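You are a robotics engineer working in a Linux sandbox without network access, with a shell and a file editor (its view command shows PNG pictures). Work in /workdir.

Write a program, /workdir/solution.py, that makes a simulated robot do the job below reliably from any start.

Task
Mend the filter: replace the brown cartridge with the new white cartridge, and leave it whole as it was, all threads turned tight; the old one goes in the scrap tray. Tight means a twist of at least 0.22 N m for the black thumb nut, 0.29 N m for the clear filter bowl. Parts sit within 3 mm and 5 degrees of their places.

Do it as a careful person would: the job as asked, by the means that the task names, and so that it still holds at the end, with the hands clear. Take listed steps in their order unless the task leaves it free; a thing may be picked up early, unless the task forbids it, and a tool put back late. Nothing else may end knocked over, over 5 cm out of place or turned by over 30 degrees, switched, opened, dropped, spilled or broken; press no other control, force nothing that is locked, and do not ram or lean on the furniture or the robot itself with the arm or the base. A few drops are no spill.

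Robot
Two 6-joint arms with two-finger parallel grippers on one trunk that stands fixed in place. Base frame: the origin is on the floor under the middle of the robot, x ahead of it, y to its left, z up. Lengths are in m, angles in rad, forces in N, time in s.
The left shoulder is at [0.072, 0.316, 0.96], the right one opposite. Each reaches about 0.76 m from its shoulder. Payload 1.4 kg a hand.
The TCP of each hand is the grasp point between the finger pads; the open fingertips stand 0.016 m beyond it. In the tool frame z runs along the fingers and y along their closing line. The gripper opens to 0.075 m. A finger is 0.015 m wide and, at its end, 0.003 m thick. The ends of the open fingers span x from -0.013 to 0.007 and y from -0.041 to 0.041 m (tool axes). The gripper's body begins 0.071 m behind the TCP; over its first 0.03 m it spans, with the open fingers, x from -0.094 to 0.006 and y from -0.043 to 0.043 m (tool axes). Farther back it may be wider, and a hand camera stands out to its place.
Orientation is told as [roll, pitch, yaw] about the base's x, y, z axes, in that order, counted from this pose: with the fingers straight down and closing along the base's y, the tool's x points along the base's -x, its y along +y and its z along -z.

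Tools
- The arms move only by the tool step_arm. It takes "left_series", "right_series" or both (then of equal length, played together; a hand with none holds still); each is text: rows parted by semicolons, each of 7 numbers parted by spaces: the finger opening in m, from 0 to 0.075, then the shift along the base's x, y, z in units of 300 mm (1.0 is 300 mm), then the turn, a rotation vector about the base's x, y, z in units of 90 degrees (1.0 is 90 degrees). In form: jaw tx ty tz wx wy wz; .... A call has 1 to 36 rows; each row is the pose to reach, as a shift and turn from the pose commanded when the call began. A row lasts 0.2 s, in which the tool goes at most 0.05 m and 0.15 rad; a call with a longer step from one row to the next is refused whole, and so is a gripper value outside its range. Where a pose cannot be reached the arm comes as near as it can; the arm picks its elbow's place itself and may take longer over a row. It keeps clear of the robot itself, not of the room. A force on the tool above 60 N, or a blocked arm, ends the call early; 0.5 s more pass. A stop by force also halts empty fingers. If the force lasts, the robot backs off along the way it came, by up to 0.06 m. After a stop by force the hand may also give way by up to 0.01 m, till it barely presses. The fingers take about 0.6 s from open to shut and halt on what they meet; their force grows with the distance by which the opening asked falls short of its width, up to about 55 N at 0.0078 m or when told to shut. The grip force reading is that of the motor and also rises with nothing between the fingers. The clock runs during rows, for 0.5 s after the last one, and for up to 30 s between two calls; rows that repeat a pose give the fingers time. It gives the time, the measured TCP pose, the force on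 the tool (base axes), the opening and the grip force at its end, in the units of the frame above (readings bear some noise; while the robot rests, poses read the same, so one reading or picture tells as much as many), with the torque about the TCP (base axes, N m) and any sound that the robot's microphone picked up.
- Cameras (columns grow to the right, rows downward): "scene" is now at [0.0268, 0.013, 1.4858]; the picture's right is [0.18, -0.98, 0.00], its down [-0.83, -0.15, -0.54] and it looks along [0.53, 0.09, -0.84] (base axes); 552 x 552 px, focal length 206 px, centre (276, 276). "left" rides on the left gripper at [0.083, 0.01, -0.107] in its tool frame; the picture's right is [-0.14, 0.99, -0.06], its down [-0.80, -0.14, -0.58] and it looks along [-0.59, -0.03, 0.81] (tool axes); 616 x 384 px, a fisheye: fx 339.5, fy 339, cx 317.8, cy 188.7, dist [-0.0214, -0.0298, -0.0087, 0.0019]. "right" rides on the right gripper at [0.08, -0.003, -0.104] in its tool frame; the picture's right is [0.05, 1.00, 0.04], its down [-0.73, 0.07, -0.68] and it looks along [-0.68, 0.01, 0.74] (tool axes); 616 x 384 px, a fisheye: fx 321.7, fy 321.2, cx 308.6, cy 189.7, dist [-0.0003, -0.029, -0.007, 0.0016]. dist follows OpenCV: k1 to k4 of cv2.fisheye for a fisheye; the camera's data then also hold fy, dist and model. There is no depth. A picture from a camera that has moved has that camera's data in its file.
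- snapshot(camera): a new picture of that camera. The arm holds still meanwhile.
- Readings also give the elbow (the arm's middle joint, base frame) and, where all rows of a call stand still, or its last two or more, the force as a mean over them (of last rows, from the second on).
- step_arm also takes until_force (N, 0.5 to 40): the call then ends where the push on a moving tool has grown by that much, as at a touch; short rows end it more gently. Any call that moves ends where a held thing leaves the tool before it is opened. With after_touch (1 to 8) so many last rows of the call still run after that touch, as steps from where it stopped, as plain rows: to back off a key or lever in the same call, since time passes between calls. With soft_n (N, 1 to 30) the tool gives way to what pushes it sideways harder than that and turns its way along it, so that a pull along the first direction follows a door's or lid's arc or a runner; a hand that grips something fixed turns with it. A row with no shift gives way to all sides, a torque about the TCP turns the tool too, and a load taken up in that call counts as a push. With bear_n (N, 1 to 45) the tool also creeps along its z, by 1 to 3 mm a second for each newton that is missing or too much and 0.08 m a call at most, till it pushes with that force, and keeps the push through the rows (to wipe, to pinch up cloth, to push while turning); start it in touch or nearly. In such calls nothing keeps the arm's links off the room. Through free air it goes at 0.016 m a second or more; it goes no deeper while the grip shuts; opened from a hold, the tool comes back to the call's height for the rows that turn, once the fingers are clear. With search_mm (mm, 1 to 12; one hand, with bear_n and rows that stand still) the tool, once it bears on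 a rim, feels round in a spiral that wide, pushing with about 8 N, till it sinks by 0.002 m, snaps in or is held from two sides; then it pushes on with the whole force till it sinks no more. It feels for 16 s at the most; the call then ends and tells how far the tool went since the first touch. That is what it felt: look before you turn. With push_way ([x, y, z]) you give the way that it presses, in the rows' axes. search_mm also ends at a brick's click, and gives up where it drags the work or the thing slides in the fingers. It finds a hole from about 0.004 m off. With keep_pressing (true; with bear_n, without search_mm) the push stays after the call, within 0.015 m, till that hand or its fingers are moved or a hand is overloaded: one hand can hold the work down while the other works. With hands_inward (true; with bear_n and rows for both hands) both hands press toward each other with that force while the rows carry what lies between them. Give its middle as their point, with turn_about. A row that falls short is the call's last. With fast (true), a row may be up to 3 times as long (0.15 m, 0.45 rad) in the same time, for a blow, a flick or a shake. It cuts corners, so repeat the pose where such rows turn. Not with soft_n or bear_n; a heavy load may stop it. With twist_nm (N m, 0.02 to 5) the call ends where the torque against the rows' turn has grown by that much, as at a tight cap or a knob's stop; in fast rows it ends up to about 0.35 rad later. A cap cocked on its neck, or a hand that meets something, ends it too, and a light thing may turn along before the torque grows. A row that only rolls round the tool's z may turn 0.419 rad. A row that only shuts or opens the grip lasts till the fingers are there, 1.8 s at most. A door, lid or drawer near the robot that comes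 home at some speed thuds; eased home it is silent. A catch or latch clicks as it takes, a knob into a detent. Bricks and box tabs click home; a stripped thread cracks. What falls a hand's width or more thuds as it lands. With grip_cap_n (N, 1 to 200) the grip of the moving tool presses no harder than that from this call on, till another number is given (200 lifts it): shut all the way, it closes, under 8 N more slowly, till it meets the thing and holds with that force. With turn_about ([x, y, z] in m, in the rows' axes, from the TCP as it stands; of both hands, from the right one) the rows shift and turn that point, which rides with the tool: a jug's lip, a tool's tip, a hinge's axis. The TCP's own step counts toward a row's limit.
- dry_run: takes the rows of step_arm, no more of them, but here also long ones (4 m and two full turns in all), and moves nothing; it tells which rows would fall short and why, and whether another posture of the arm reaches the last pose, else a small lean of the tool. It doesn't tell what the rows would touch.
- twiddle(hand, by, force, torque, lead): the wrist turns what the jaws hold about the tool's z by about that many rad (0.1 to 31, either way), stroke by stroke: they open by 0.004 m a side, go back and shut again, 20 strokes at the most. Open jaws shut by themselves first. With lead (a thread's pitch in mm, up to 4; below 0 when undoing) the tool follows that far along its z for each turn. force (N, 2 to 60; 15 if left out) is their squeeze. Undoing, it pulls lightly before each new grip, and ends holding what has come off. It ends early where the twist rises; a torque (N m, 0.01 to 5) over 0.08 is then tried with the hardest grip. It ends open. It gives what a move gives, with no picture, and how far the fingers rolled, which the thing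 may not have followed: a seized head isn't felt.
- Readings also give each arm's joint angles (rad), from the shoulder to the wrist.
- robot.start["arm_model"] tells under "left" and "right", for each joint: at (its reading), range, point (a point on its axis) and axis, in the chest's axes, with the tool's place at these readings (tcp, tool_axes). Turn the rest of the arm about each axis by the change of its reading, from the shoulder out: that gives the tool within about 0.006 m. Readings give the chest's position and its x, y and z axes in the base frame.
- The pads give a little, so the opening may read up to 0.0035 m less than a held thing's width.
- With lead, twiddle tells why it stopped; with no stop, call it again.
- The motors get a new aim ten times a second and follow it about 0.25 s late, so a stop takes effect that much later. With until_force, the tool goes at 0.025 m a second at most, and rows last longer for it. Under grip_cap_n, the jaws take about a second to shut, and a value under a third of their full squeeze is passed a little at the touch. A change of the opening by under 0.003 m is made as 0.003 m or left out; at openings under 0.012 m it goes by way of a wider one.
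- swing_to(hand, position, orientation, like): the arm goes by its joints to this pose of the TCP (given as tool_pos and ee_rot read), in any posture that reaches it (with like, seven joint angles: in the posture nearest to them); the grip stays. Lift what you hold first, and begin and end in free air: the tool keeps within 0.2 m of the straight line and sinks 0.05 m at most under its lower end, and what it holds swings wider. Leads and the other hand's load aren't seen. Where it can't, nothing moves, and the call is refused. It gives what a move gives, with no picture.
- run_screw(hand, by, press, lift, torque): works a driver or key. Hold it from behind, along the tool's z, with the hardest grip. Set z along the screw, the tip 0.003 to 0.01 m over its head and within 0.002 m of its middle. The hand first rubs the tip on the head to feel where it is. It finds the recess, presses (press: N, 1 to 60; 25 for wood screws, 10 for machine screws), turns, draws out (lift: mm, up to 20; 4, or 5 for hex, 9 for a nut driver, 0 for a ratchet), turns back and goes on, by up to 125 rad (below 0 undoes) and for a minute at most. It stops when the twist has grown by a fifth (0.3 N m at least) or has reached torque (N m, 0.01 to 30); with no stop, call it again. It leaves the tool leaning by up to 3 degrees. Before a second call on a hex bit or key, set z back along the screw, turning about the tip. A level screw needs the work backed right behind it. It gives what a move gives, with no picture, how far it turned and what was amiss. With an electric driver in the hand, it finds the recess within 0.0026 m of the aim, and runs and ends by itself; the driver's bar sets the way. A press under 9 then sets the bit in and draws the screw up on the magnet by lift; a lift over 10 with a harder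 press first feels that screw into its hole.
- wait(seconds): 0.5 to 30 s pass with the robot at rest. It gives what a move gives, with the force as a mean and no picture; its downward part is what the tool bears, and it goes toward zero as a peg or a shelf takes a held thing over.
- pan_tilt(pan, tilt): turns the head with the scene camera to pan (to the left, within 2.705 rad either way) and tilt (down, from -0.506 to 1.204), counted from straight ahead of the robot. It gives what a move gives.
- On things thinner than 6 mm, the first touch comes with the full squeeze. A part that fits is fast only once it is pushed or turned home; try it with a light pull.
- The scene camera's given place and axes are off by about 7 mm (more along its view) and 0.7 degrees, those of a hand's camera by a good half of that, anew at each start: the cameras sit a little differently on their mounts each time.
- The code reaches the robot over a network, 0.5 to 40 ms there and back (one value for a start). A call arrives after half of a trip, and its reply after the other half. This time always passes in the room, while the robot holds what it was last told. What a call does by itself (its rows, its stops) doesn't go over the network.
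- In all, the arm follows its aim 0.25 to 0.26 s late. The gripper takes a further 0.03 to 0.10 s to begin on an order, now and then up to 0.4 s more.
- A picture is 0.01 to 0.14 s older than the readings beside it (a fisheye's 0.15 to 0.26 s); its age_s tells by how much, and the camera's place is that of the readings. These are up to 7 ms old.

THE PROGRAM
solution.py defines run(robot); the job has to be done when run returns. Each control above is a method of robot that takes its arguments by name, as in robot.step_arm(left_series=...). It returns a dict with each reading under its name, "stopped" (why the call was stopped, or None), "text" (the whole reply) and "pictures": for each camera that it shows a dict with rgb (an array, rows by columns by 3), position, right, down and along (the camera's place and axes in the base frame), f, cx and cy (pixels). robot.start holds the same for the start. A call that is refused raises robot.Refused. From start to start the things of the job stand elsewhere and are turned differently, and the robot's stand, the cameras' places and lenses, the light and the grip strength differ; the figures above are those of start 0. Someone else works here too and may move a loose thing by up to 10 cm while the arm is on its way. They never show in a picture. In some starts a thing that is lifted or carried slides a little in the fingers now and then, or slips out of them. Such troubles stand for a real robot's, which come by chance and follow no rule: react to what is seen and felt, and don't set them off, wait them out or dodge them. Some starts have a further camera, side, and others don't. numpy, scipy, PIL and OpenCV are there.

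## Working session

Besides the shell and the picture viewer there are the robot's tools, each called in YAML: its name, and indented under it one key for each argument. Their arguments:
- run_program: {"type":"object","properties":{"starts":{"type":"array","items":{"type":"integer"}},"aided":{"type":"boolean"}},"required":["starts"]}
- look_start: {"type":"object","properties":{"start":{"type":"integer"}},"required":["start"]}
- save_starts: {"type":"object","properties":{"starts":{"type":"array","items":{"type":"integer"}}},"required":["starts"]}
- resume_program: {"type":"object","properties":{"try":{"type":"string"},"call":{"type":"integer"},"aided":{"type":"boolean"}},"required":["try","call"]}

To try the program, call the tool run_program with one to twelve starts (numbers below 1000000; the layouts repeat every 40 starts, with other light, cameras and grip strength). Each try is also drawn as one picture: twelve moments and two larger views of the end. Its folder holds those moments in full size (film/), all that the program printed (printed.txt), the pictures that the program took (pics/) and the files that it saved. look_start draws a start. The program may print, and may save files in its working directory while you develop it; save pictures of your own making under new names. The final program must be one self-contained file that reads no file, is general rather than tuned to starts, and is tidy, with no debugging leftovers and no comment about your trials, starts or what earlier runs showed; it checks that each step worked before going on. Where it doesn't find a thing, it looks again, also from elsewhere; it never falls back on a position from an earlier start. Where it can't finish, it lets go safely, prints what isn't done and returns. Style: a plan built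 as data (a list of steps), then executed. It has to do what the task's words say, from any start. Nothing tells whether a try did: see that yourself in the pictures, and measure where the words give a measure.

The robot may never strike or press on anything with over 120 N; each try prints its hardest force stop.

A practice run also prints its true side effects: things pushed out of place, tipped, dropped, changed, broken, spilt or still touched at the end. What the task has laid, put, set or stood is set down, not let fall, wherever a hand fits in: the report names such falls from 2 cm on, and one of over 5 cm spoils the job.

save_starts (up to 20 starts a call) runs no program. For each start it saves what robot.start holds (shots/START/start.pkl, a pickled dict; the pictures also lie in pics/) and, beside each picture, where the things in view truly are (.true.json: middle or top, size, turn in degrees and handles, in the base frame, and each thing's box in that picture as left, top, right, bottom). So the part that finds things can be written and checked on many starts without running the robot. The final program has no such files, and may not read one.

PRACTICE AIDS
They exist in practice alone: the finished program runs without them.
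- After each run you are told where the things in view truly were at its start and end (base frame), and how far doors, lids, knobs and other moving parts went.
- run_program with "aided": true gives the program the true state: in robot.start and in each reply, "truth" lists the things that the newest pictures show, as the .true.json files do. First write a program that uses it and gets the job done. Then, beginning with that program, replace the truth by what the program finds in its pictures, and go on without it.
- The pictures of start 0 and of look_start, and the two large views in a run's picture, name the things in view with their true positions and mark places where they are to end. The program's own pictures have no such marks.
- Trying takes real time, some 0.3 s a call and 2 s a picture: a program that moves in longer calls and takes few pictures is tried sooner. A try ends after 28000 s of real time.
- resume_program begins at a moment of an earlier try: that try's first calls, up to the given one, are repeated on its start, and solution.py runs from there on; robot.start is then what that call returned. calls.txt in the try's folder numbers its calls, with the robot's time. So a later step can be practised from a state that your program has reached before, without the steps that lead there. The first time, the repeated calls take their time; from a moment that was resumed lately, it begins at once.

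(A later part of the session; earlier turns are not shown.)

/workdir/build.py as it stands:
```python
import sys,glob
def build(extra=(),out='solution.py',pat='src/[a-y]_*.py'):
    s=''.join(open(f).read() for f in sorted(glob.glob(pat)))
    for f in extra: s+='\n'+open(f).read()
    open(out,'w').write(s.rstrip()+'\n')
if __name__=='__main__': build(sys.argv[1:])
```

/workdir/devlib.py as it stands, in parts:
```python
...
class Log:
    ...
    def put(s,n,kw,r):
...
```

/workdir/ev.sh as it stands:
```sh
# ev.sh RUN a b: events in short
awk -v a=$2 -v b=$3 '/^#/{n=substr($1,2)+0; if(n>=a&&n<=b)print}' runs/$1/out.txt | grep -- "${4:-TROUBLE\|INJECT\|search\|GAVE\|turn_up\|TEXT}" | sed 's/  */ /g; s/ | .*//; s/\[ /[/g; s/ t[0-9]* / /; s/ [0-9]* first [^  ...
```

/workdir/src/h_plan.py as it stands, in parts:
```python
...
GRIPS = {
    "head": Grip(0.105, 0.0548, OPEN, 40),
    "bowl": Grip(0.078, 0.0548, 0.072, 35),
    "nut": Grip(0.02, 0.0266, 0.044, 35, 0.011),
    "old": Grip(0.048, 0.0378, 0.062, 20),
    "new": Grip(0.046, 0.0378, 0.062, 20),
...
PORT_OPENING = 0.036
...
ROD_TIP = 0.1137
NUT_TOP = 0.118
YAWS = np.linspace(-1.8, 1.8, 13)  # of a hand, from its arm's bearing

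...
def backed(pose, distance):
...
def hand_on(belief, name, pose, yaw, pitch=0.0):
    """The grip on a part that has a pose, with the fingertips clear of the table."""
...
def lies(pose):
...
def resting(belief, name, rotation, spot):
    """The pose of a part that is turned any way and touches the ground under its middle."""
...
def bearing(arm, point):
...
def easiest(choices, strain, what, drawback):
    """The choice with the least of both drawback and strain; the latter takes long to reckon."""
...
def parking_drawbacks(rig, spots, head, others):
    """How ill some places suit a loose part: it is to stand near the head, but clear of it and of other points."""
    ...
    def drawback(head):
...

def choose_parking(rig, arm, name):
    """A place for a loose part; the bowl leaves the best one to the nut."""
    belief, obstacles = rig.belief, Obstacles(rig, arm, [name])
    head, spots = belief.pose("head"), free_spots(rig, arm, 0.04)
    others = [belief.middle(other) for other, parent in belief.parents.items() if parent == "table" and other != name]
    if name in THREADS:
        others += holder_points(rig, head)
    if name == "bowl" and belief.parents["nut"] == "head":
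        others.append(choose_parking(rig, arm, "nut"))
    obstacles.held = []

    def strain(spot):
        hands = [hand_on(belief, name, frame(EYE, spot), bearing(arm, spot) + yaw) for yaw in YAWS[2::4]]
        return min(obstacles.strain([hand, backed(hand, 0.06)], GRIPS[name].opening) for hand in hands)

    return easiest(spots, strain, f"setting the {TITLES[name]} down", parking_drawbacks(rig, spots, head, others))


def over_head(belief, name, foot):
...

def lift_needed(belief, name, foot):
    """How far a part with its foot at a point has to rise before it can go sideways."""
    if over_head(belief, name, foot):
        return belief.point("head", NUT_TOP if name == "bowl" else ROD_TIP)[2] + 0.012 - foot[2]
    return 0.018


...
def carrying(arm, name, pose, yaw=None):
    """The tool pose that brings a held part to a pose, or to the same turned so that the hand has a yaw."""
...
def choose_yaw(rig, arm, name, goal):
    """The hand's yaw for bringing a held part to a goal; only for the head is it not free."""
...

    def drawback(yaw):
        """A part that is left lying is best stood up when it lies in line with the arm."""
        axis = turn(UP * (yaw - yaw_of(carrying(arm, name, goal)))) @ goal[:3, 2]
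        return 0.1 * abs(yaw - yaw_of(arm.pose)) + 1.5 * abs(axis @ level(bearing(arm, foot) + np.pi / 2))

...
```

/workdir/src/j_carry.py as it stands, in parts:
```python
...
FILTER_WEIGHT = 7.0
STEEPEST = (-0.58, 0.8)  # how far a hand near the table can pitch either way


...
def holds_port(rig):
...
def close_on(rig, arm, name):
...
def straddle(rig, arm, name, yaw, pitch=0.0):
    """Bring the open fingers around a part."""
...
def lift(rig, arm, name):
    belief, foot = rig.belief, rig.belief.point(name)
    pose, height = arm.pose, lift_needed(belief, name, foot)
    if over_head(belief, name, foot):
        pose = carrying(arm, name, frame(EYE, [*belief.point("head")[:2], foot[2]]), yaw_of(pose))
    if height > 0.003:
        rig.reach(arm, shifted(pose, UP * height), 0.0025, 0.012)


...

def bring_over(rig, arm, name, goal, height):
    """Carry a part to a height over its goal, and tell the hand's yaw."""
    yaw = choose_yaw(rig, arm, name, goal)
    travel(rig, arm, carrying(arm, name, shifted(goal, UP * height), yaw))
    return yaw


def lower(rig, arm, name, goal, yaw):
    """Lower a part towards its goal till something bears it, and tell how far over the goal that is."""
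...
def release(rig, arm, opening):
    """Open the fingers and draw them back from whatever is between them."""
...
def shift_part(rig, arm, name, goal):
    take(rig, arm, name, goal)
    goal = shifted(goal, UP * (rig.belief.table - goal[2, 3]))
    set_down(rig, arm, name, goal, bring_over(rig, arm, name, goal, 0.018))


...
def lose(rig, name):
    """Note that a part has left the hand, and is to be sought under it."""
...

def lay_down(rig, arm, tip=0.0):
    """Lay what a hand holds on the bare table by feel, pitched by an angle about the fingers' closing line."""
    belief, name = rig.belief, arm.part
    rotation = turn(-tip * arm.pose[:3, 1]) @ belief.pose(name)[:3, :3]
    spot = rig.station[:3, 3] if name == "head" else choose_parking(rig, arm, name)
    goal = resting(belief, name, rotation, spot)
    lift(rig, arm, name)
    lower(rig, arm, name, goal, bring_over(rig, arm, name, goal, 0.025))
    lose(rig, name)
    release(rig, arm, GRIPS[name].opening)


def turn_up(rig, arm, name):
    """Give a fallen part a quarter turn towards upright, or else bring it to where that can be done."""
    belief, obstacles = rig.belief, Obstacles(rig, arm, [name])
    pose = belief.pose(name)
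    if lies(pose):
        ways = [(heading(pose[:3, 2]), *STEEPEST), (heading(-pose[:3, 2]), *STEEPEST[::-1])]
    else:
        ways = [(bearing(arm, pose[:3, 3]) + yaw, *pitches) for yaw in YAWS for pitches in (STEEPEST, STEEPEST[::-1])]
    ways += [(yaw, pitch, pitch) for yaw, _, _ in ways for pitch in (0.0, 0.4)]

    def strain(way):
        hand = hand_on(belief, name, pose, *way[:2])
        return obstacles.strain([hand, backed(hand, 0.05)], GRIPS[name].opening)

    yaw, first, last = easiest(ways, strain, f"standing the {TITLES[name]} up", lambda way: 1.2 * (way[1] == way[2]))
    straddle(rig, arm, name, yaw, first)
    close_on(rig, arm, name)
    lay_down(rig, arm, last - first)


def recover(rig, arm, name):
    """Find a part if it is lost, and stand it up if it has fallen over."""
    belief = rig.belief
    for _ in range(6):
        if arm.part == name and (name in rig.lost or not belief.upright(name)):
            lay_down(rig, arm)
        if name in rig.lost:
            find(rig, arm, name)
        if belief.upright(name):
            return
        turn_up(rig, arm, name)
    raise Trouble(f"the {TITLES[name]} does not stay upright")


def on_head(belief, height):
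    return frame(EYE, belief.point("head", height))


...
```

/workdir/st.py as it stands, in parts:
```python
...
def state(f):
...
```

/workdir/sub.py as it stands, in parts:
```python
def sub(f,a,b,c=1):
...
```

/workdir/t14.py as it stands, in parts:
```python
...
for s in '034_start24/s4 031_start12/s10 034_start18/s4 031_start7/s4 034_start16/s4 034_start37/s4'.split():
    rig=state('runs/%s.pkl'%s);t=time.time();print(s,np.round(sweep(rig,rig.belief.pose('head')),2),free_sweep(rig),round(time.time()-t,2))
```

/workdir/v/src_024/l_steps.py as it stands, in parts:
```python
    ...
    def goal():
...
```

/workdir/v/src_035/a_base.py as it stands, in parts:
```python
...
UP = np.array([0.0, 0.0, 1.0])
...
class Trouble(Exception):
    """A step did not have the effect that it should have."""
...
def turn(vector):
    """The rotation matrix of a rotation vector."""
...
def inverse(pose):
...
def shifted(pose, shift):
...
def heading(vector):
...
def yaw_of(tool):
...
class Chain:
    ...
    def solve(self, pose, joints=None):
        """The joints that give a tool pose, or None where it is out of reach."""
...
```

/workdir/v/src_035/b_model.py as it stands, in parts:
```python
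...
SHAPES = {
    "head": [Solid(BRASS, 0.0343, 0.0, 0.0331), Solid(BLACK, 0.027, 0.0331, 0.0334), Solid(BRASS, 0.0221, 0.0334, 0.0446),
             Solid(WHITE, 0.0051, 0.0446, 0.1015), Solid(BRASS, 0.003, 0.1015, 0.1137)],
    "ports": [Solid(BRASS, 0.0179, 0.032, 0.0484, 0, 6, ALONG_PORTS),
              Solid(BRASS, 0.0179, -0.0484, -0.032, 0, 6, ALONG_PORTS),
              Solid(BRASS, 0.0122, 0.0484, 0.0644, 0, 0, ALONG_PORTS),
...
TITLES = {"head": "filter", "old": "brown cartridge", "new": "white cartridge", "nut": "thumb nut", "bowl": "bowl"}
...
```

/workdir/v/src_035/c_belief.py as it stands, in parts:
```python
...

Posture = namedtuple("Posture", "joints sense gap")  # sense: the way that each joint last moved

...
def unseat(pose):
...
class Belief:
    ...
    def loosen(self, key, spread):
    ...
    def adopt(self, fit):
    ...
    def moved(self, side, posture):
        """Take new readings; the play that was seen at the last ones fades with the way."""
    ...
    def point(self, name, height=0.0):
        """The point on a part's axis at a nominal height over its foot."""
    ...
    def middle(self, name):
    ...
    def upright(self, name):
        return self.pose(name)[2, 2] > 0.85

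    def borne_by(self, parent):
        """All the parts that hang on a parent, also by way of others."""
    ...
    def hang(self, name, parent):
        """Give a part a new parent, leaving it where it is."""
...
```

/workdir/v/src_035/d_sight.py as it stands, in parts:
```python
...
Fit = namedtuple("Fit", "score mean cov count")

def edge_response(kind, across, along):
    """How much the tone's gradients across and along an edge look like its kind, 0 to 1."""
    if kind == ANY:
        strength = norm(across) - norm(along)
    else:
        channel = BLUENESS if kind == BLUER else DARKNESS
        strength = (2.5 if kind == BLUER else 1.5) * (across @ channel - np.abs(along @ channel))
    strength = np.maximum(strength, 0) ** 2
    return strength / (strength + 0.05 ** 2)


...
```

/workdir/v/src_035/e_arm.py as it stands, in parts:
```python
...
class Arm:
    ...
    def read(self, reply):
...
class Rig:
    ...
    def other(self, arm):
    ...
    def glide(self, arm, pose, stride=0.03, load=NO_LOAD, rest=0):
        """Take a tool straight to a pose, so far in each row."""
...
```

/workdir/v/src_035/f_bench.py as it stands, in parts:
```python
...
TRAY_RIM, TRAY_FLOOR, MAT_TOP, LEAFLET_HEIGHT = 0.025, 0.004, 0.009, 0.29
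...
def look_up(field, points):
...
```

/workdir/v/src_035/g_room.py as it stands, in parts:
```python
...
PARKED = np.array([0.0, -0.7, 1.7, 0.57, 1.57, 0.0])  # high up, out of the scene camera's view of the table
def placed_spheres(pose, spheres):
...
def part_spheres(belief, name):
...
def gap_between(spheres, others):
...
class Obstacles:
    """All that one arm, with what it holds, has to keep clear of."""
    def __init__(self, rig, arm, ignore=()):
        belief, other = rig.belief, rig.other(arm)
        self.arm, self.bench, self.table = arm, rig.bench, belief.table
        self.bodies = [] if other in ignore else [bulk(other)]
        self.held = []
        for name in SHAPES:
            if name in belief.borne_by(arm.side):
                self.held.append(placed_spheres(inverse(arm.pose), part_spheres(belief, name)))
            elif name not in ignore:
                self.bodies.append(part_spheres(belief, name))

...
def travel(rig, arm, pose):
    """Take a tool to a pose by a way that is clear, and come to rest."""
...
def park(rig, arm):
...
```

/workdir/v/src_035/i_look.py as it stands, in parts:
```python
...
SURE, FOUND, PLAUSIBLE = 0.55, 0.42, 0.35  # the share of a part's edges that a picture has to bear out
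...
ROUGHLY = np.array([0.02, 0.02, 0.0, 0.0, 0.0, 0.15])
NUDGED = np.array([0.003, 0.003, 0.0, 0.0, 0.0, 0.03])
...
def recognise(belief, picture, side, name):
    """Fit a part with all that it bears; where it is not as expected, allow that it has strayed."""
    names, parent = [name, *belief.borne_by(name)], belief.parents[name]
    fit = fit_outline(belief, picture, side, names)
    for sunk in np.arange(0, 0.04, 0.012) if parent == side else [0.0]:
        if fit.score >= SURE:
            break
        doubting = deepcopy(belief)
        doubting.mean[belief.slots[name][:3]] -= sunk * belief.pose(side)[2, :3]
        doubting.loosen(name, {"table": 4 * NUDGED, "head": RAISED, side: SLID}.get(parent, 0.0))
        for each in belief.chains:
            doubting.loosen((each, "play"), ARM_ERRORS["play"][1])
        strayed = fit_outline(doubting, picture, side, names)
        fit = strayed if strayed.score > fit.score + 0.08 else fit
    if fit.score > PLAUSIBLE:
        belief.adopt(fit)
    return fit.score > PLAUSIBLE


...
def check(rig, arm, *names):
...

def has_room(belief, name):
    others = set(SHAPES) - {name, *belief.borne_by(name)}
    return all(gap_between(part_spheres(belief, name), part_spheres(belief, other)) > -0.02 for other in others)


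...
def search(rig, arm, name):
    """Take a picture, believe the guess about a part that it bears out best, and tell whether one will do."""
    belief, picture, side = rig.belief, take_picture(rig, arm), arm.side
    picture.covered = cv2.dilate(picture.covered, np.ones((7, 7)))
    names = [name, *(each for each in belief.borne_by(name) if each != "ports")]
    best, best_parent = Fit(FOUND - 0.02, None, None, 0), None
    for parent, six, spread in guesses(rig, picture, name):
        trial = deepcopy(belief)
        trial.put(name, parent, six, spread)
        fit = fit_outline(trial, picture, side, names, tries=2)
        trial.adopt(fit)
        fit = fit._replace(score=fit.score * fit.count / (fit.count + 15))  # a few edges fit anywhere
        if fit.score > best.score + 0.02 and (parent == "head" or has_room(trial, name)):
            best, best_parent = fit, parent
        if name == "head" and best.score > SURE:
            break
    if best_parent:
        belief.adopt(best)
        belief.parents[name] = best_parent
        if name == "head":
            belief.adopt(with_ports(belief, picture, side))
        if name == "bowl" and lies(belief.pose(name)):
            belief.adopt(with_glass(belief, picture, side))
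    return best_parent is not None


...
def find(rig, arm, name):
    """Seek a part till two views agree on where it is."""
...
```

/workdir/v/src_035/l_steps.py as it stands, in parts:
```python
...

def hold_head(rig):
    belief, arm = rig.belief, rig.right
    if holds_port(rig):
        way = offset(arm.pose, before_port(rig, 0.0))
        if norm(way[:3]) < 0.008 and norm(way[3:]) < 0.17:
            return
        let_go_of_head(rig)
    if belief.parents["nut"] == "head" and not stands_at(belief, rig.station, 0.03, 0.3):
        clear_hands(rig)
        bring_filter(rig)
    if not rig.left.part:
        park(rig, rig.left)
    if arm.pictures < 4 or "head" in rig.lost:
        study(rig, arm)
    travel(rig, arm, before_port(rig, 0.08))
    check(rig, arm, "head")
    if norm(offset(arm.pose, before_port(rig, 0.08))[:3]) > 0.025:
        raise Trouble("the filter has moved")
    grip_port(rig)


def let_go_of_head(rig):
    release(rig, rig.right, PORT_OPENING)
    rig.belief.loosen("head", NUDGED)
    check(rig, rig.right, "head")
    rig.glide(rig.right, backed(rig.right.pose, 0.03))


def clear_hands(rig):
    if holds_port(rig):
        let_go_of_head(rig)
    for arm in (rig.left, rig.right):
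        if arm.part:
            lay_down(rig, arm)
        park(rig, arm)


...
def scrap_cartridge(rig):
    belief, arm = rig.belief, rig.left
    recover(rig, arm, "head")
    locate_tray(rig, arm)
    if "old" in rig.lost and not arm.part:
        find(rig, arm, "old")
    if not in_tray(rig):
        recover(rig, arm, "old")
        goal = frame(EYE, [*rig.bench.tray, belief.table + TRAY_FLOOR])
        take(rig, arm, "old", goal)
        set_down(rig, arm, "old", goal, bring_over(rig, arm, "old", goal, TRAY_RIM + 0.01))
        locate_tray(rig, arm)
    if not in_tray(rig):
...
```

View /tmp/m.png

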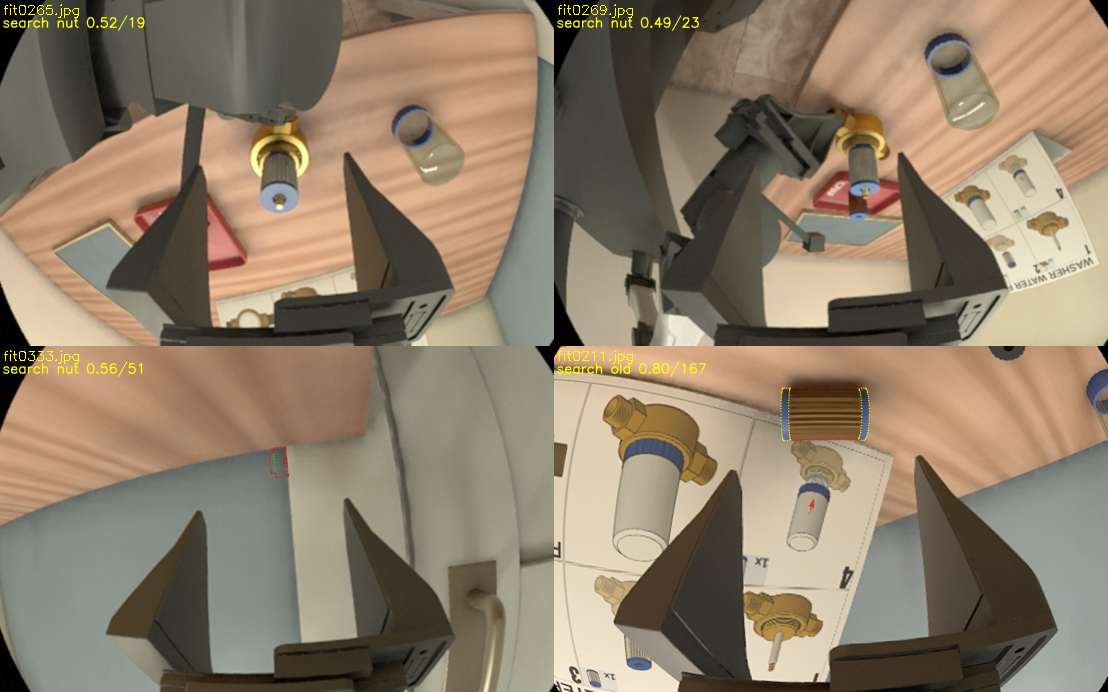

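```bash
cd /workdir && ./ev.sh 035_start24 322 334 "look. \|look . bowl\|stroke\|look . head" 175;  ./ev.sh 035_start30 300 305 "look . bowl" 175; ./ev.sh 035_start24 175 190 "look . new" 175 | tail -4;  ./ev.sh 034_start18 195 203 "look . new" 175 | tail -3; ./ev.sh 035_start34 85 90 "look . bowl" 175;  ./ev.sh 034_start16 440 455 "look . bowl" 175
```

```text
#322 look r bowl 0.49/182 0.50/182 [-0.0 -0.2 -0.1] hand [4.1 -0.0 -77.3 1.1 -12.7] head [-0.1 1.5 51.6 3.6 0.1] || bowl [0.438, 0.227, 0.839] y162 t0
#322 look r head 0.51/450 0.51/450 [0.1 0.1 0.1] new[-0.0 0.4] nut[103.0] || head [0.439, 0.226, 0.795] y-23 t0
#324 look l bowl 0.55/163 0.57/163 0.47/166 0.44/160 0.46/12 [-0.0 0.0 -0.0] hand [4.1 -0.0 -77.2 1.3 -11.7] head [-0.3 0.6 49.4 0.4 2.8] || bowl [0.438, 0.226, 0.837] y162 t0
#324 look l head 0.58/461 [-0.1 -0.0 -0.1] new[-0.0 0.4] nut[103.0] || head [0.439, 0.226, 0.795] y-23 t0
#325 look r bowl 0.46/180 0.46/180 [-0.1 -0.1 -0.1] hand [4.1 -0.0 -77.3 1.4 -11.5] head [-0.4 0.5 49.4 0.3 3.3] || bowl [0.438, 0.226, 0.837] y162 t0
#325 look r head 0.50/436 0.50/437 [0.1 0.1 0.0] new[-0.0 0.4] nut[103.0] || head [0.439, 0.226, 0.795] y-23 t0
#328 look l bowl 0.55/165 0.58/162 0.57/162 0.38/113 0.66/15 [0.1 0.1 36.0] hand [3.7 0.1 -113.2 1.7 -3.2] head [-0.5 -0.1 6.9 3.0 9.0] || bowl [0.438, 0.226, 0.83] y73 t0
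#328 look l head 0.44/577 0.44/580 [-0.3 -0.4 0.6] new[-0.0 0.4] nut[103.0] || head [0.438, 0.226, 0.795] y-23 t0
#329 look r bowl 0.30/15 0.41/19 [3.8 -0.4 0.6] hand [4.6 0.1 -113.0 1.9 -8.9] head [1.3 -0.0 8.0 3.3 0.9] || bowl [0.438, 0.226, 0.83] y73 t0
#329 look r head 0.38/621 0.38/621 [-2.1 -0.4 -0.3] new[0.0 0.4] nut[102.9] || head [0.438, 0.226, 0.795] y-23 t0
#330 stroke bowl 1.64>0.10 jaw 12.0 gap 55.8 rise 5.4 lag6 -17 Tz 0.11 gf 11.4 off [-0.2 -0.3] R [0.2 -0.2 0.1 -0.3 -1.3 -1.3] [24.9]
#331 stroke bowl 1.64>0.10 jaw 12.0 gap 55.8 rise 5.4 lag6 -19 Tz 0.14 gf 9.6 off [-1.5 -0.5] R [0.1 -0.1 0.0 -0.4 -0.5 -0.2] [24.9]
#332 stroke bowl 1.64>0.10 jaw 12.0 gap 55.5 rise 5.8 lag6 -14 Tz 0.12 gf 14.6 off [-1.4 -0.3] R [-0.0 -0.1 -0.3 -0.5 0.2 -0.1] [24.9]
#333 stroke bowl 1.64>0.10 jaw 12.0 gap 55.2 rise 5.9 lag6 -16 Tz 0.13 gf 15.3 off [-2.6 -0.4] R [0.0 -0.0 -0.0 -0.0 -0.0 -0.0] [24.9]
#334 look l head 0.50/649 0.50/639 [-2.4 -0.1 0.1] new[0.0 0.4] nut[102.9] bowl[37.9] || head [0.438, 0.226, 0.795] y-23 t0
#300 look r bowl 0.55/150 0.54/150 [0.1 -0.4 -0.2] hand [2.6 0.6 -79.8 10.2 -4.0] head [0.4 0.5 52.1 -3.2 -2.0] || bowl [0.44, 0.209, 0.844] y-59 t0
#303 look l bowl 0.49/151 0.47/149 0.46/150 0.37/113 0.60/13 [0.5 0.4 36.0] hand [2.0 0.9 -115.7 8.8 -0.0] head [0.0 0.0 6.8 -0.9 5.9] || bowl [0.441, 0.208, 0.835] y-146 t0
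#304 look r bowl 0.44/14 0.39/15 [1.2 -0.2 0.3] hand [2.7 0.7 -115.6 7.7 -4.3] head [0.2 -0.2 7.2 -3.2 0.2] || bowl [0.441, 0.208, 0.835] y-146 t0
#178 look r new 0.73/289 [0.3 -0.2 1.1] || new [0.424, -0.233, 0.775] y-38 t0
#181 look r new 0.64/215 [-0.4 -0.3 0.3] hand [2.6 -0.1 -45.7 0.8 11.0] head [-0.7 -458.1 23.0 -2.2 5.3] || new [0.424, -0.234, 0.792] y-37 t0
#183 look r new 0.13/218 0.65/222 [0.1 0.1 10.9] hand [2.4 0.2 -56.7 7.7 13.9] head [-87.4 -270.5 3.3 -0.4 6.0] || new [0.343, -0.045, 0.771] y-39 t0
#190 look r new 0.68/221 [0.8 0.1 0.1] || new [0.346, -0.043, 0.767] y-39 t0
#197 look l new 0.71/200 [0.0 -0.3 0.3] hand [3.5 -0.3 -46.7 -4.8 3.9] head [-114.7 -94.0 17.1 -3.9 4.5] || new [0.35, 0.087, 0.793] y149 t0
#201 look l new 0.12/198 0.64/206 [0.3 0.3 13.1] hand [3.8 0.2 -59.8 0.9 -16.8] head [0.3 1.6 113.5 -15.8 14.1] || new [0.464, 0.183, 0.886] y46 t1
#87 look l bowl 0.59/192 [0.1 0.1 16.1] hand [2.7 0.3 -94.8 3.6 5.3] head [-2.4 0.1 113.8 -6.2 14.0] || bowl [0.452, 0.236, 0.897] y-76 t1
#90 look l bowl 0.65/233 [-0.2 0.0 0.9] hand [2.9 0.3 -95.6 3.6 4.4] head [-14.9 221.0 14.3 5.1 1.9] || bowl [0.441, 0.456, 0.798] y-129 t0
#441 look l bowl 0.69/240 [0.0 0.0 -0.0] hand [2.4 0.8 -80.0 10.1 -4.2] head [-51.6 -2.7 133.4 -3.9 6.0] || bowl [0.253, 0.302, 0.924] y-179 t1
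#443 look l bowl 0.66/241 [0.1 -0.0 0.1] hand [2.5 0.8 -80.1 10.4 -6.1] head [-0.5 -0.5 128.6 -0.7 7.3] || bowl [0.304, 0.303, 0.919] y-179 t1
#444 look r bowl 0.84/55 [-0.2 -0.0 0.1] hand [2.4 0.8 -80.1 10.3 -6.1] head [-1.1 -0.7 128.3 -0.9 9.5] || bowl [0.304, 0.303, 0.919] y-179 t1
#446 look l bowl 0.55/168 0.55/165 0.52/164 0.40/158 0.67/12 [-0.3 -0.1 36.1] hand [2.7 0.7 -116.2 11.3 -7.2] head [-0.6 0.1 15.8 -0.1 4.3] || bowl [0.303, 0.302, 0.843] y-167
#447 look r bowl 0.29/82 0.58/21 [3.1 -0.9 0.9] hand [3.5 0.8 -116.8 10.4 -8.2] head [-2.1 0.2 14.4 0.9 7.3] || bowl [0.303, 0.302, 0.843] y-167 t0
#449 look l bowl 0.30/148 0.33/144 0.41/108 0.24/118 0.47/16 [2.1 -0.1 19.2] hand [2.8 0.9 -136.8 12.4 -16.2] head [0.2 -1.1 34.0 11.6 -2.9] || bowl [0.303, 0.302, 0.882] y-16
#450 look r bowl 0.29/98 0.36/97 FAIL [0.0 0.0 0.0] hand [2.8 0.9 -136.9 12.4 -16.4] head [0.4 -1.4 34.1 11.0 -3.2] || bowl [0.303, 0.302, 0.882] y-168 t1
#453 look l bowl 0.26/96 0.44/91 0.35/79 0.60/11 [-0.8 1.3 24.2] hand [3.9 2.2 -161.1 11.7 -22.2] head [4.5 4.6 9.7 6.0 -9.5] || bowl [0.309, 0.306, 0.882] y89 t0
#454 look r bowl 0.25/16 0.40/18 [10.0 -1.7 -2.2] hand [0.5 3.3 -158.0 21.2 1.4] head [-0.0 5.7 12.8 16.1 19.1] || bowl [0.309, 0.307, 0.882] y89 t0
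```

```bash
cd /workdir && cat > e_.py <<'E'
from sub import sub
import re
sub('d','''def edge_response(''','''def merit(fit):
    """A fit's score, less for one with few edges: those fit anywhere."""
    return fit.score * fit.count / (fit.count + 15)


def edge_response(''')
sub('i','strayed if strayed.score > fit.score + 0.08 else fit','strayed if merit(strayed) > merit(fit) + 0.07 else fit')
sub('i','''    best, best_parent = Fit(FOUND - 0.02, None, None, 0), None
''','''    best, to_beat = None, FOUND
''')
sub('i','''        fit = fit._replace(score=fit.score * fit.count / (fit.count + 15))  # a few edges fit anywhere
        if fit.score > best.score + 0.02 and (parent == "head" or has_room(trial, name)):
            best, best_parent = fit, parent
        if name == "head" and best.score > SURE:
            break
    if best_parent:
        belief.adopt(best)
        belief.parents[name] = best_parent
''','''        if merit(fit) > to_beat and (parent == "head" or has_room(rig.bench, trial, name)):
            best, to_beat = trial, merit(fit) + 0.02
            if name == "head" and merit(fit) > SURE:
                break
    if best:
        belief.adopt(best)
        belief.parents[name] = best.parents[name]
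''')
sub('i','return best_parent is not None','return best is not None')
sub('i','''def has_room(belief, name):
    others = set(SHAPES) - {name, *belief.borne_by(name)}
    return all(gap_between(part_spheres(belief, name), part_spheres(belief, other)) > -0.02 for other in others)
''','''def has_room(bench, belief, name):
    others = set(SHAPES) - {name, *belief.borne_by(name)}
    gaps = [gap_between(part_spheres(belief, name), part_spheres(belief, other)) for other in others]
    return min(gaps, default=0) > -0.02 and look_up(bench.from_walls, belief.middle(name)) > 0
''')
sub('h','''def lift_needed(belief, name, foot):
    """How far a part with its foot at a point has to rise before it can go sideways."""
    if over_head(belief, name, foot):
        return belief.point("head", NUT_TOP if name == "bowl" else ROD_TIP)[2] + 0.012 - foot[2]
    return 0.018
''','''def lift_needed(rig, name, foot):
    """How far a part with its foot at a point has to rise before it can go sideways."""
    if over_head(rig.belief, name, foot):
        return rig.belief.point("head", NUT_TOP if name == "bowl" else ROD_TIP)[2] + 0.012 - foot[2]
    return TRAY_RIM + 0.014 if look_up(rig.bench.from_tray, foot) < 0.02 else 0.018
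''')
for f in ('h_plan','j_carry','k_screw','l_steps'):
    s=open('src/%s.py'%f).read();open('src/%s.py'%f,'w').write(s.replace('lift_needed(belief,','lift_needed(rig,'))
sub('h','''def choose_parking(rig, arm, name):
    """A place for a loose part; the bowl leaves the best one to the nut."""
    belief, obstacles = rig.belief, Obstacles(rig, arm, [name])
    head, spots''','''def parking_spots(rig, arm, name):
    """Places for a loose part, and their drawbacks; the bowl leaves the best one to the nut."""
    belief = rig.belief
    head, spots''')
sub('h','''    obstacles.held = []

    def strain(spot):''','''    return spots, parking_drawbacks(rig, spots, head, others)


def choose_parking(rig, arm, name):
    belief, obstacles = rig.belief, Obstacles(rig, arm, [name])
    spots, drawbacks = parking_spots(rig, arm, name)

    def strain(spot):''')
sub('h','''f"setting the {TITLES[name]} down", parking_drawbacks(rig, spots, head, others))
''','''f"setting the {TITLES[name]} down", drawbacks)


def turnings(arm, pose):
    """The hand's yaws, each with a first and a last pitch, that give a fallen part a quarter turn towards upright."""
    if lies(pose):
        return [(heading(pose[:3, 2]), *STEEPEST), (heading(-pose[:3, 2]), *STEEPEST[::-1])]
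    return [(bearing(arm, pose[:3, 3]) + yaw, *pitches) for yaw in YAWS[::2] for pitches in (STEEPEST, STEEPEST[::-1])]


def turning_strain(obstacles, name, pose, turning):
    hand = hand_on(obstacles.arm.belief, name, pose, *turning[:2])
    return obstacles.strain([hand, backed(hand, 0.05)], GRIPS[name].opening)


def choose_bed(rig, arm, name, rotation):
    """A pose in which to lay a held part that is tipped to a rotation, with room to go on turning it from there."""
    obstacles = Obstacles(rig, arm, [name])
    spots, drawbacks = (values[::3] for values in parking_spots(rig, arm, name))
    rotations = [turn(UP * angle) @ rotation for angle in np.arange(16) * np.pi / 8]

    def strain(bed):
        hand = carrying(arm, name, bed)
        laying = obstacles.strain([hand, backed(hand, 0.05), shifted(hand, UP * 0.025)], GRIPS[name].opening)
        if bed[2, 2] > UPRIGHT or laying == np.inf:
            return laying
        return np.hypot(laying, 2 * min(turning_strain(obstacles, name, bed, way) for way in turnings(arm, bed)))

    beds = [resting(rig.belief, name, each, spot) for spot in spots for each in rotations]
    return easiest(beds, strain, f"laying the {TITLES[name]} down", np.repeat(0.7 * drawbacks, len(rotations)))
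''')
sub('h','''YAWS = np.linspace''','''STEEPEST = (-0.58, 0.8)  # how far a hand near the table can pitch either way
YAWS = np.linspace''')
sub('j','''STEEPEST = (-0.58, 0.8)  # how far a hand near the table can pitch either way
''','')
s=open('src/h_plan.py').read();a=s.index('    def drawback(yaw):')
s=s[:a]+'''    yaws = bearing(arm, foot) + YAWS
    return easiest(yaws, strain, f"placing the {TITLES[name]}", 0.1 * np.abs(yaws - yaw_of(arm.pose)))


'''
open('src/h_plan.py','w').write(s)
sub('c','''[2, 2] > 0.85''','''[2, 2] > UPRIGHT''')
sub('c','''Posture = namedtuple''','''UPRIGHT = 0.85  # the least rise of a standing part's axis

Posture = namedtuple''')
sub('g','''        for name in SHAPES:
            if name in belief.borne_by(arm.side):
                self.held.append(placed_spheres(inverse(arm.pose), part_spheres(belief, name)))
            elif name not in ignore:
''','''        for name in (name for name in SHAPES if name not in ignore):
            if name in belief.borne_by(arm.side):
                self.held.append(placed_spheres(inverse(arm.pose), part_spheres(belief, name)))
            else:
''')
s=open('src/j_carry.py').read();a=s.index('def lay_down');b=s.index('def on_head')
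s=s[:a]+'''def lay_down(rig, arm, tip=0.0):
    """Lay what a hand holds on the bare table by feel, pitched by an angle about the fingers' closing line."""
    belief, name = rig.belief, arm.part
    lift(rig, arm, name)
    rotation = turn(-tip * arm.pose[:3, 1]) @ belief.pose(name)[:3, :3]
    if name == "head":
        bed = resting(belief, name, rotation, rig.station[:3, 3])
    else:
        bed = choose_bed(rig, arm, name, rotation)
    travel(rig, arm, carrying(arm, name, shifted(bed, UP * 0.025)))
    lower(rig, arm, name, bed, None)
    lose(rig, name)
    release(rig, arm, GRIPS[name].opening)


def turn_up(rig, arm, name, reluctance):
    """Give a fallen part a quarter turn towards upright, or else, reluctantly, bring it to where that can be done."""
    pose, obstacles = rig.belief.pose(name), Obstacles(rig, arm, [name])
    ways = turnings(arm, pose)
    ways += [(yaw, pitch, pitch) for yaw, _, _ in ways for pitch in (0.0, 0.4)]
    yaw, first, last = easiest(ways, lambda way: turning_strain(obstacles, name, pose, way),
                               f"standing the {TITLES[name]} up", lambda way: reluctance * (way[1] == way[2]))
    straddle(rig, arm, name, yaw, first)
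    close_on(rig, arm, name)
    lay_down(rig, arm, last - first)


def let_go_of_head(rig):
    if holds_port(rig):
        release(rig, rig.right, PORT_OPENING)
        rig.belief.loosen("head", NUDGED)
        check(rig, rig.right, "head")
        rig.glide(rig.right, backed(rig.right.pose, 0.03))


def recover(rig, arm, name):
    """Find a part if it is lost, and stand it up if it has fallen over; the other arm makes room for that."""
    belief = rig.belief
    if name != "head" and (name in rig.lost or not belief.upright(name)):
        let_go_of_head(rig)
        park(rig, rig.other(arm))
    for count in range(6):
        if arm.part == name and (name in rig.lost or not belief.upright(name)):
            lay_down(rig, arm)
        if name in rig.lost:
            find(rig, arm, name)
        if belief.upright(name):
            return
        turn_up(rig, arm, name, 1.0 + 0.3 * count)
    raise Trouble(f"the {TITLES[name]} does not stay upright")


'''+s[b:]
open('src/j_carry.py','w').write(s)
sub('l','''def let_go_of_head(rig):
    release(rig, rig.right, PORT_OPENING)
    rig.belief.loosen("head", NUDGED)
    check(rig, rig.right, "head")
    rig.glide(rig.right, backed(rig.right.pose, 0.03))


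def clear_hands(rig):
    if holds_port(rig):
        let_go_of_head(rig)
''','''def clear_hands(rig):
    let_go_of_head(rig)
''')
sub('l','''    hold_head(rig)
    recover(rig, arm, name)
    if belief.parents[name] == "head":
        straddle''','''    recover(rig, arm, name)
    hold_head(rig)
    if belief.parents[name] == "head":
        straddle''')
sub('l','bring_over(rig, arm, "old", goal, TRAY_RIM + 0.01)','bring_over(rig, arm, "old", goal)')
sub('l','bring_over(rig, arm, "new", goal, lift_needed(rig, "new", goal[:3, 3]) + 0.005)','bring_over(rig, arm, "new", goal, 0.005)')
sub('j','bring_over(rig, arm, name, goal, 0.018)','bring_over(rig, arm, name, goal)')
sub('j','''def bring_over(rig, arm, name, goal, height):
    """Carry a part to a height over its goal, and tell the hand's yaw."""
    yaw = choose_yaw(rig, arm, name, goal)
''','''def bring_over(rig, arm, name, goal, spare=0.0):
    """Carry a part to where it can be lowered to its goal, and tell the hand's yaw."""
    yaw, height = choose_yaw(rig, arm, name, goal), lift_needed(rig, name, goal[:3, 3]) + spare
''')
E
python e_.py; python build.py devlib.py trace.py drop.py; python lint.py | grep -v unused; cat > t15.py <<'E'
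from st import *
for f,name in [('038_start4/x267','nut'),('038_start31/x208','bowl'),('038_start11/x428','bowl'),('034_start16/x210','bowl')]:
    rig=state('runs/%s.pkl'%f);b=rig.belief;arm=rig.left;arm.shunned=[]
    rig.right.joints=PARKED;b.moved('right',Posture(PARKED,np.zeros(6),.03))
    for k in range(3):
        pose=b.pose(name);ob=Obstacles(rig,arm,[name])
        ways=turnings(arm,pose);ways+=[(y,p,p) for y,_,_ in ways for p in (0,.4)]
        S=[turning_strain(ob,name,pose,w) for w in ways];print(f,b.middle(name),np.round(S,2))
        try: y,p,q=easiest(ways,lambda w:turning_strain(ob,name,pose,w),'x',lambda w:(1+.3*k)*(w[1]==w[2]))
        except Trouble as e: print(e);break
        arm.joints=arm.solve(hand_on(b,name,pose,y,p));b.moved('left',Posture(arm.joints,arm.sense,.05));b.hang(name,'left')
        t=time.time();bed=choose_bed(rig,arm,name,turn(-(q-p)*arm.pose[:3,1])@b.pose(name)[:3,:3])
        print('   way',np.round([y,p,q],2),'bed',bed[:3,3],bed[:3,2],'hand yaw off %.2f'%(yaw_of(carrying(arm,name,bed))-bearing(arm,bed[:3,3])),'%.1fs'%(time.time()-t))
        b.put(name,'table',unseat(inverse(b.pose('table'))@bed),ROUGHLY)
        if b.upright(name): break
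E
OMP_NUM_THREADS=1 python t15.py
```

```text
undefined BLOB in main
once: ['tr']
038_start4/x267 [0.5237 0.3166 0.7438] [2.64  inf  inf 2.29  inf 0.3   inf 0.52  inf 2.87  inf 1.51 2.43  inf 1.17 0.91 1.17 0.91 0.03 2.02 0.03 2.02 0.01 0.42 0.01 0.42 0.   0.   0.   0.   0.65 1.94 0.65
 1.94 0.13 0.64 0.13 0.64 0.55 0.62 0.55 0.62]
   way [-0.56  0.8  -0.58] bed [0.5615 0.2495 0.7494] [-0.216   0.9578  0.1896] hand yaw off 1.89 4.5s
038_start4/x267 [0.56   0.256  0.7507] [0.05 0.25 0.08  inf 0.28 0.04]
   way [ 1.79 -0.58  0.8 ] bed [0.512 0.316 0.737] [-0.0008 -0.0048  1.    ] hand yaw off -0.20 0.4s
038_start31/x208 [0.4288 0.1713 0.7879] [0.04  inf 1.21 1.58  inf 0.01  inf 0.    inf 0.01  inf 1.62 3.01  inf 0.05 1.83 0.05 1.83 0.02 0.41 0.02 0.41 0.01 0.01 0.01 0.01 0.96 0.17 0.96 0.17 1.05 0.01 1.05
 0.01 1.58 0.04 1.58 0.04 1.11 0.95 1.11 0.95]
   way [-0.34  0.8  -0.58] bed [0.3748 0.3848 0.7701] [-0.4248  0.8852  0.1896] hand yaw off 1.76 2.4s
038_start31/x208 [0.356  0.424  0.7785] [0.03  inf 0.04 0.38 0.54 0.06]
   way [ 2.02 -0.58  0.8 ] bed [0.2963 0.112  0.7439] [-0.0079 -0.0004  1.    ] hand yaw off -0.84 0.3s
038_start11/x428 [0.4518 0.4347 0.7826] [0.05  inf  inf 3.97  inf 0.59  inf 0.    inf 0.01  inf 0.23 5.36  inf 1.16 3.48 1.16 3.48 0.05 1.53 0.05 1.53 0.01 0.22 0.01 0.22 0.66 0.   0.66 0.   1.55 0.01 1.55
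 0.01 1.83 0.03 1.83 0.03 1.47 0.68 1.47 0.68]
   way [ 0.33  0.8  -0.58] bed [0.4548 0.4802 0.7644] [-0.063  -0.9798  0.1896] hand yaw off -2.06 0.4s
038_start11/x428 [0.452 0.436 0.773] [0.05 2.11 0.37  inf 0.52 0.03]
   way [-1.63 -0.58  0.8 ] bed [0.4521 0.4358 0.7376] [-0.0019  0.0055  1.    ] hand yaw off -0.01 0.2s
034_start16/x210 [0.4581 0.5638 0.7747] [inf inf inf  0. inf inf]
   way [0.32 0.4  0.4 ] bed [0.4007 0.2682 0.7709] [0.0698 0.9975 0.012 ] hand yaw off 1.59 6.1s
034_start16/x210 [0.404  0.316  0.7715] [0.02  inf 0.14 0.04 0.13 0.8 ]
   way [ 1.5  -0.58  0.8 ] bed [0.347 0.5   0.747] [-0.0624  0.1667  0.984 ] hand yaw off 1.28 0.2s
```

```bash
cd /workdir && ls && wc -l src/*.py && cat drop.py && python build.py devlib.py trace.py drop.py && python lint.py | grep -v unused
```

```text
an1.py
an2.py
ba.py
ba2.py
blob.py
build.py
dev.py
devlib.py
drop.py
e1.py
e2.py
e3.py
e4.py
e5.py
e6.py
e_.py
ed.py
ev.sh
fing.py
fing2.py
geo.py
jl.py
lg.py
lib0.py
lint.py
lk.sh
mont.py
pics
q1.py
q2.py
q3.py
q4.py
q5.py
replay.py
res.py
runs
scenes.py
shots
sm.sh
solution.py
src
st.py
start0
sub.py
summ.py
t1.py
t10.py
t11.py
t12.py
t13.py
t14.py
t15.py
t16.py
t2.py
t3.py
t4.py
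t5.py
t6.py
t7.py
t8.py
t9.py
tb.sh
top.py
tr.py
trace.py
truths.py
tune.py
v
x1.py
   204 src/a_base.py
   154 src/b_model.py
   189 src/c_belief.py
   146 src/d_sight.py
   204 src/e_arm.py
   187 src/f_bench.py
   158 src/g_room.py
   275 src/h_plan.py
   234 src/i_look.py
   232 src/j_carry.py
   180 src/k_screw.py
   229 src/l_steps.py
    47 src/m_run.py
     7 src/z_run.py
  2446 total
DROPS=[([0.449, 0.446, 0.791], [('nut', 1, 0.5)]), ([0.442, 0.244, 0.797], [('nut', 2, 0.4), ('old', 1, 0.5)]), ([0.536, 0.267, 0.791], [('new', 1, 0.3), ('nut', 1, 0.8)]), ([0.483, 0.111, 0.803], [('old', 1, 0.3)]), ([0.489, 0.25, 0.787], [('new', 1, 0.7), ('bowl', 2, 0.5)]), ([0.419, 0.324, 0.797], [('nut', 1, 0.1)]), ([0.515, 0.188, 0.79], [('nut', 2, 0.9), ('new', 1, 0.5)]), ([0.396, 0.27, 0.803], [('old', 1, 0.8), ('nut', 1, 0.6)]), ([0.192, 0.509, 0.796], [('bowl', 1, 0.3)]), ([0.519, 0.259, 0.791], [('new', 1, 1.0)]), ([0.432, 0.209, 0.8], [('head', 1, 0.5), ('nut', 2, 0.1)]), ([0.355, 0.267, 0.792], [('old', 1, 0.1), ('bowl', 2, 0.95)])]

CNT={};MINE=[]
def HOOK(rig,i):
    if i==1:
        c=rig.robot.truth['brass filter head']['centre'];MINE[:]=min(DROPS,key=lambda d:norm(np.subtract(d[0],c)))[1];P('DROPS',MINE)
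@wrap('travel')
def _(g,rig,arm,pose):
    n=arm.part
    if n:
        CNT[n]=CNT.get(n,0)+1
        for name,k,f in MINE:
            if (name,k)==(n,CNT[n]):
                path=Obstacles(rig,arm).route(arm.stretch_to(pose));rig.follow(arm,path[:max(1,int(round(f*len(path))))])
                P('INJECT',n,rig.belief.point(n));rig.set_jaw(arm,arm.gap+.008);rig.set_jaw(arm,0.0)
                raise Trouble('injected: the held thing left the tool')
    g(rig,arm,pose)
undefined BLOB in main
once: ['tr']
```

```bash
cd /workdir && cat tb.sh ev.sh
```

```text
# tb.sh RUN...: troubles only
for r in "$@"; do echo "== $r $(tail -1 $r/out.txt | cut -c1-14)"; grep "TROUBLE\|TEXT\|GAVE\|Error" $r/out.txt | sed "s/ out of reach, approached as far as the arm can//; s/TROUBLE Trouble//; s/ ||.*//; s/; the commanded pose.*//" | cut -c1-150 | awk '{k=$0; sub(/^#[0-9]+ t[0-9]+/,"",k); if(k!=p)print; p=k}' | head -12; done
# ev.sh RUN a b: events in short
awk -v a=$2 -v b=$3 '/^#/{n=substr($1,2)+0; if(n>=a&&n<=b)print}' runs/$1/out.txt | grep -- "${4:-TROUBLE\|INJECT\|search\|GAVE\|turn_up\|TEXT}" | sed 's/  */ /g; s/ | .*//; s/\[ /[/g; s/ t[0-9]* / /; s/ [0-9]* first [^ ]* top \([^ ]*\) [^ ]* [^ ]* [^ ]*/ \1/; s/TROUBLE Trouble\(.*\) ||.*/\1/; s/<<lambda>//; s/ table / /' | cut -c1-${5:-170}
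```

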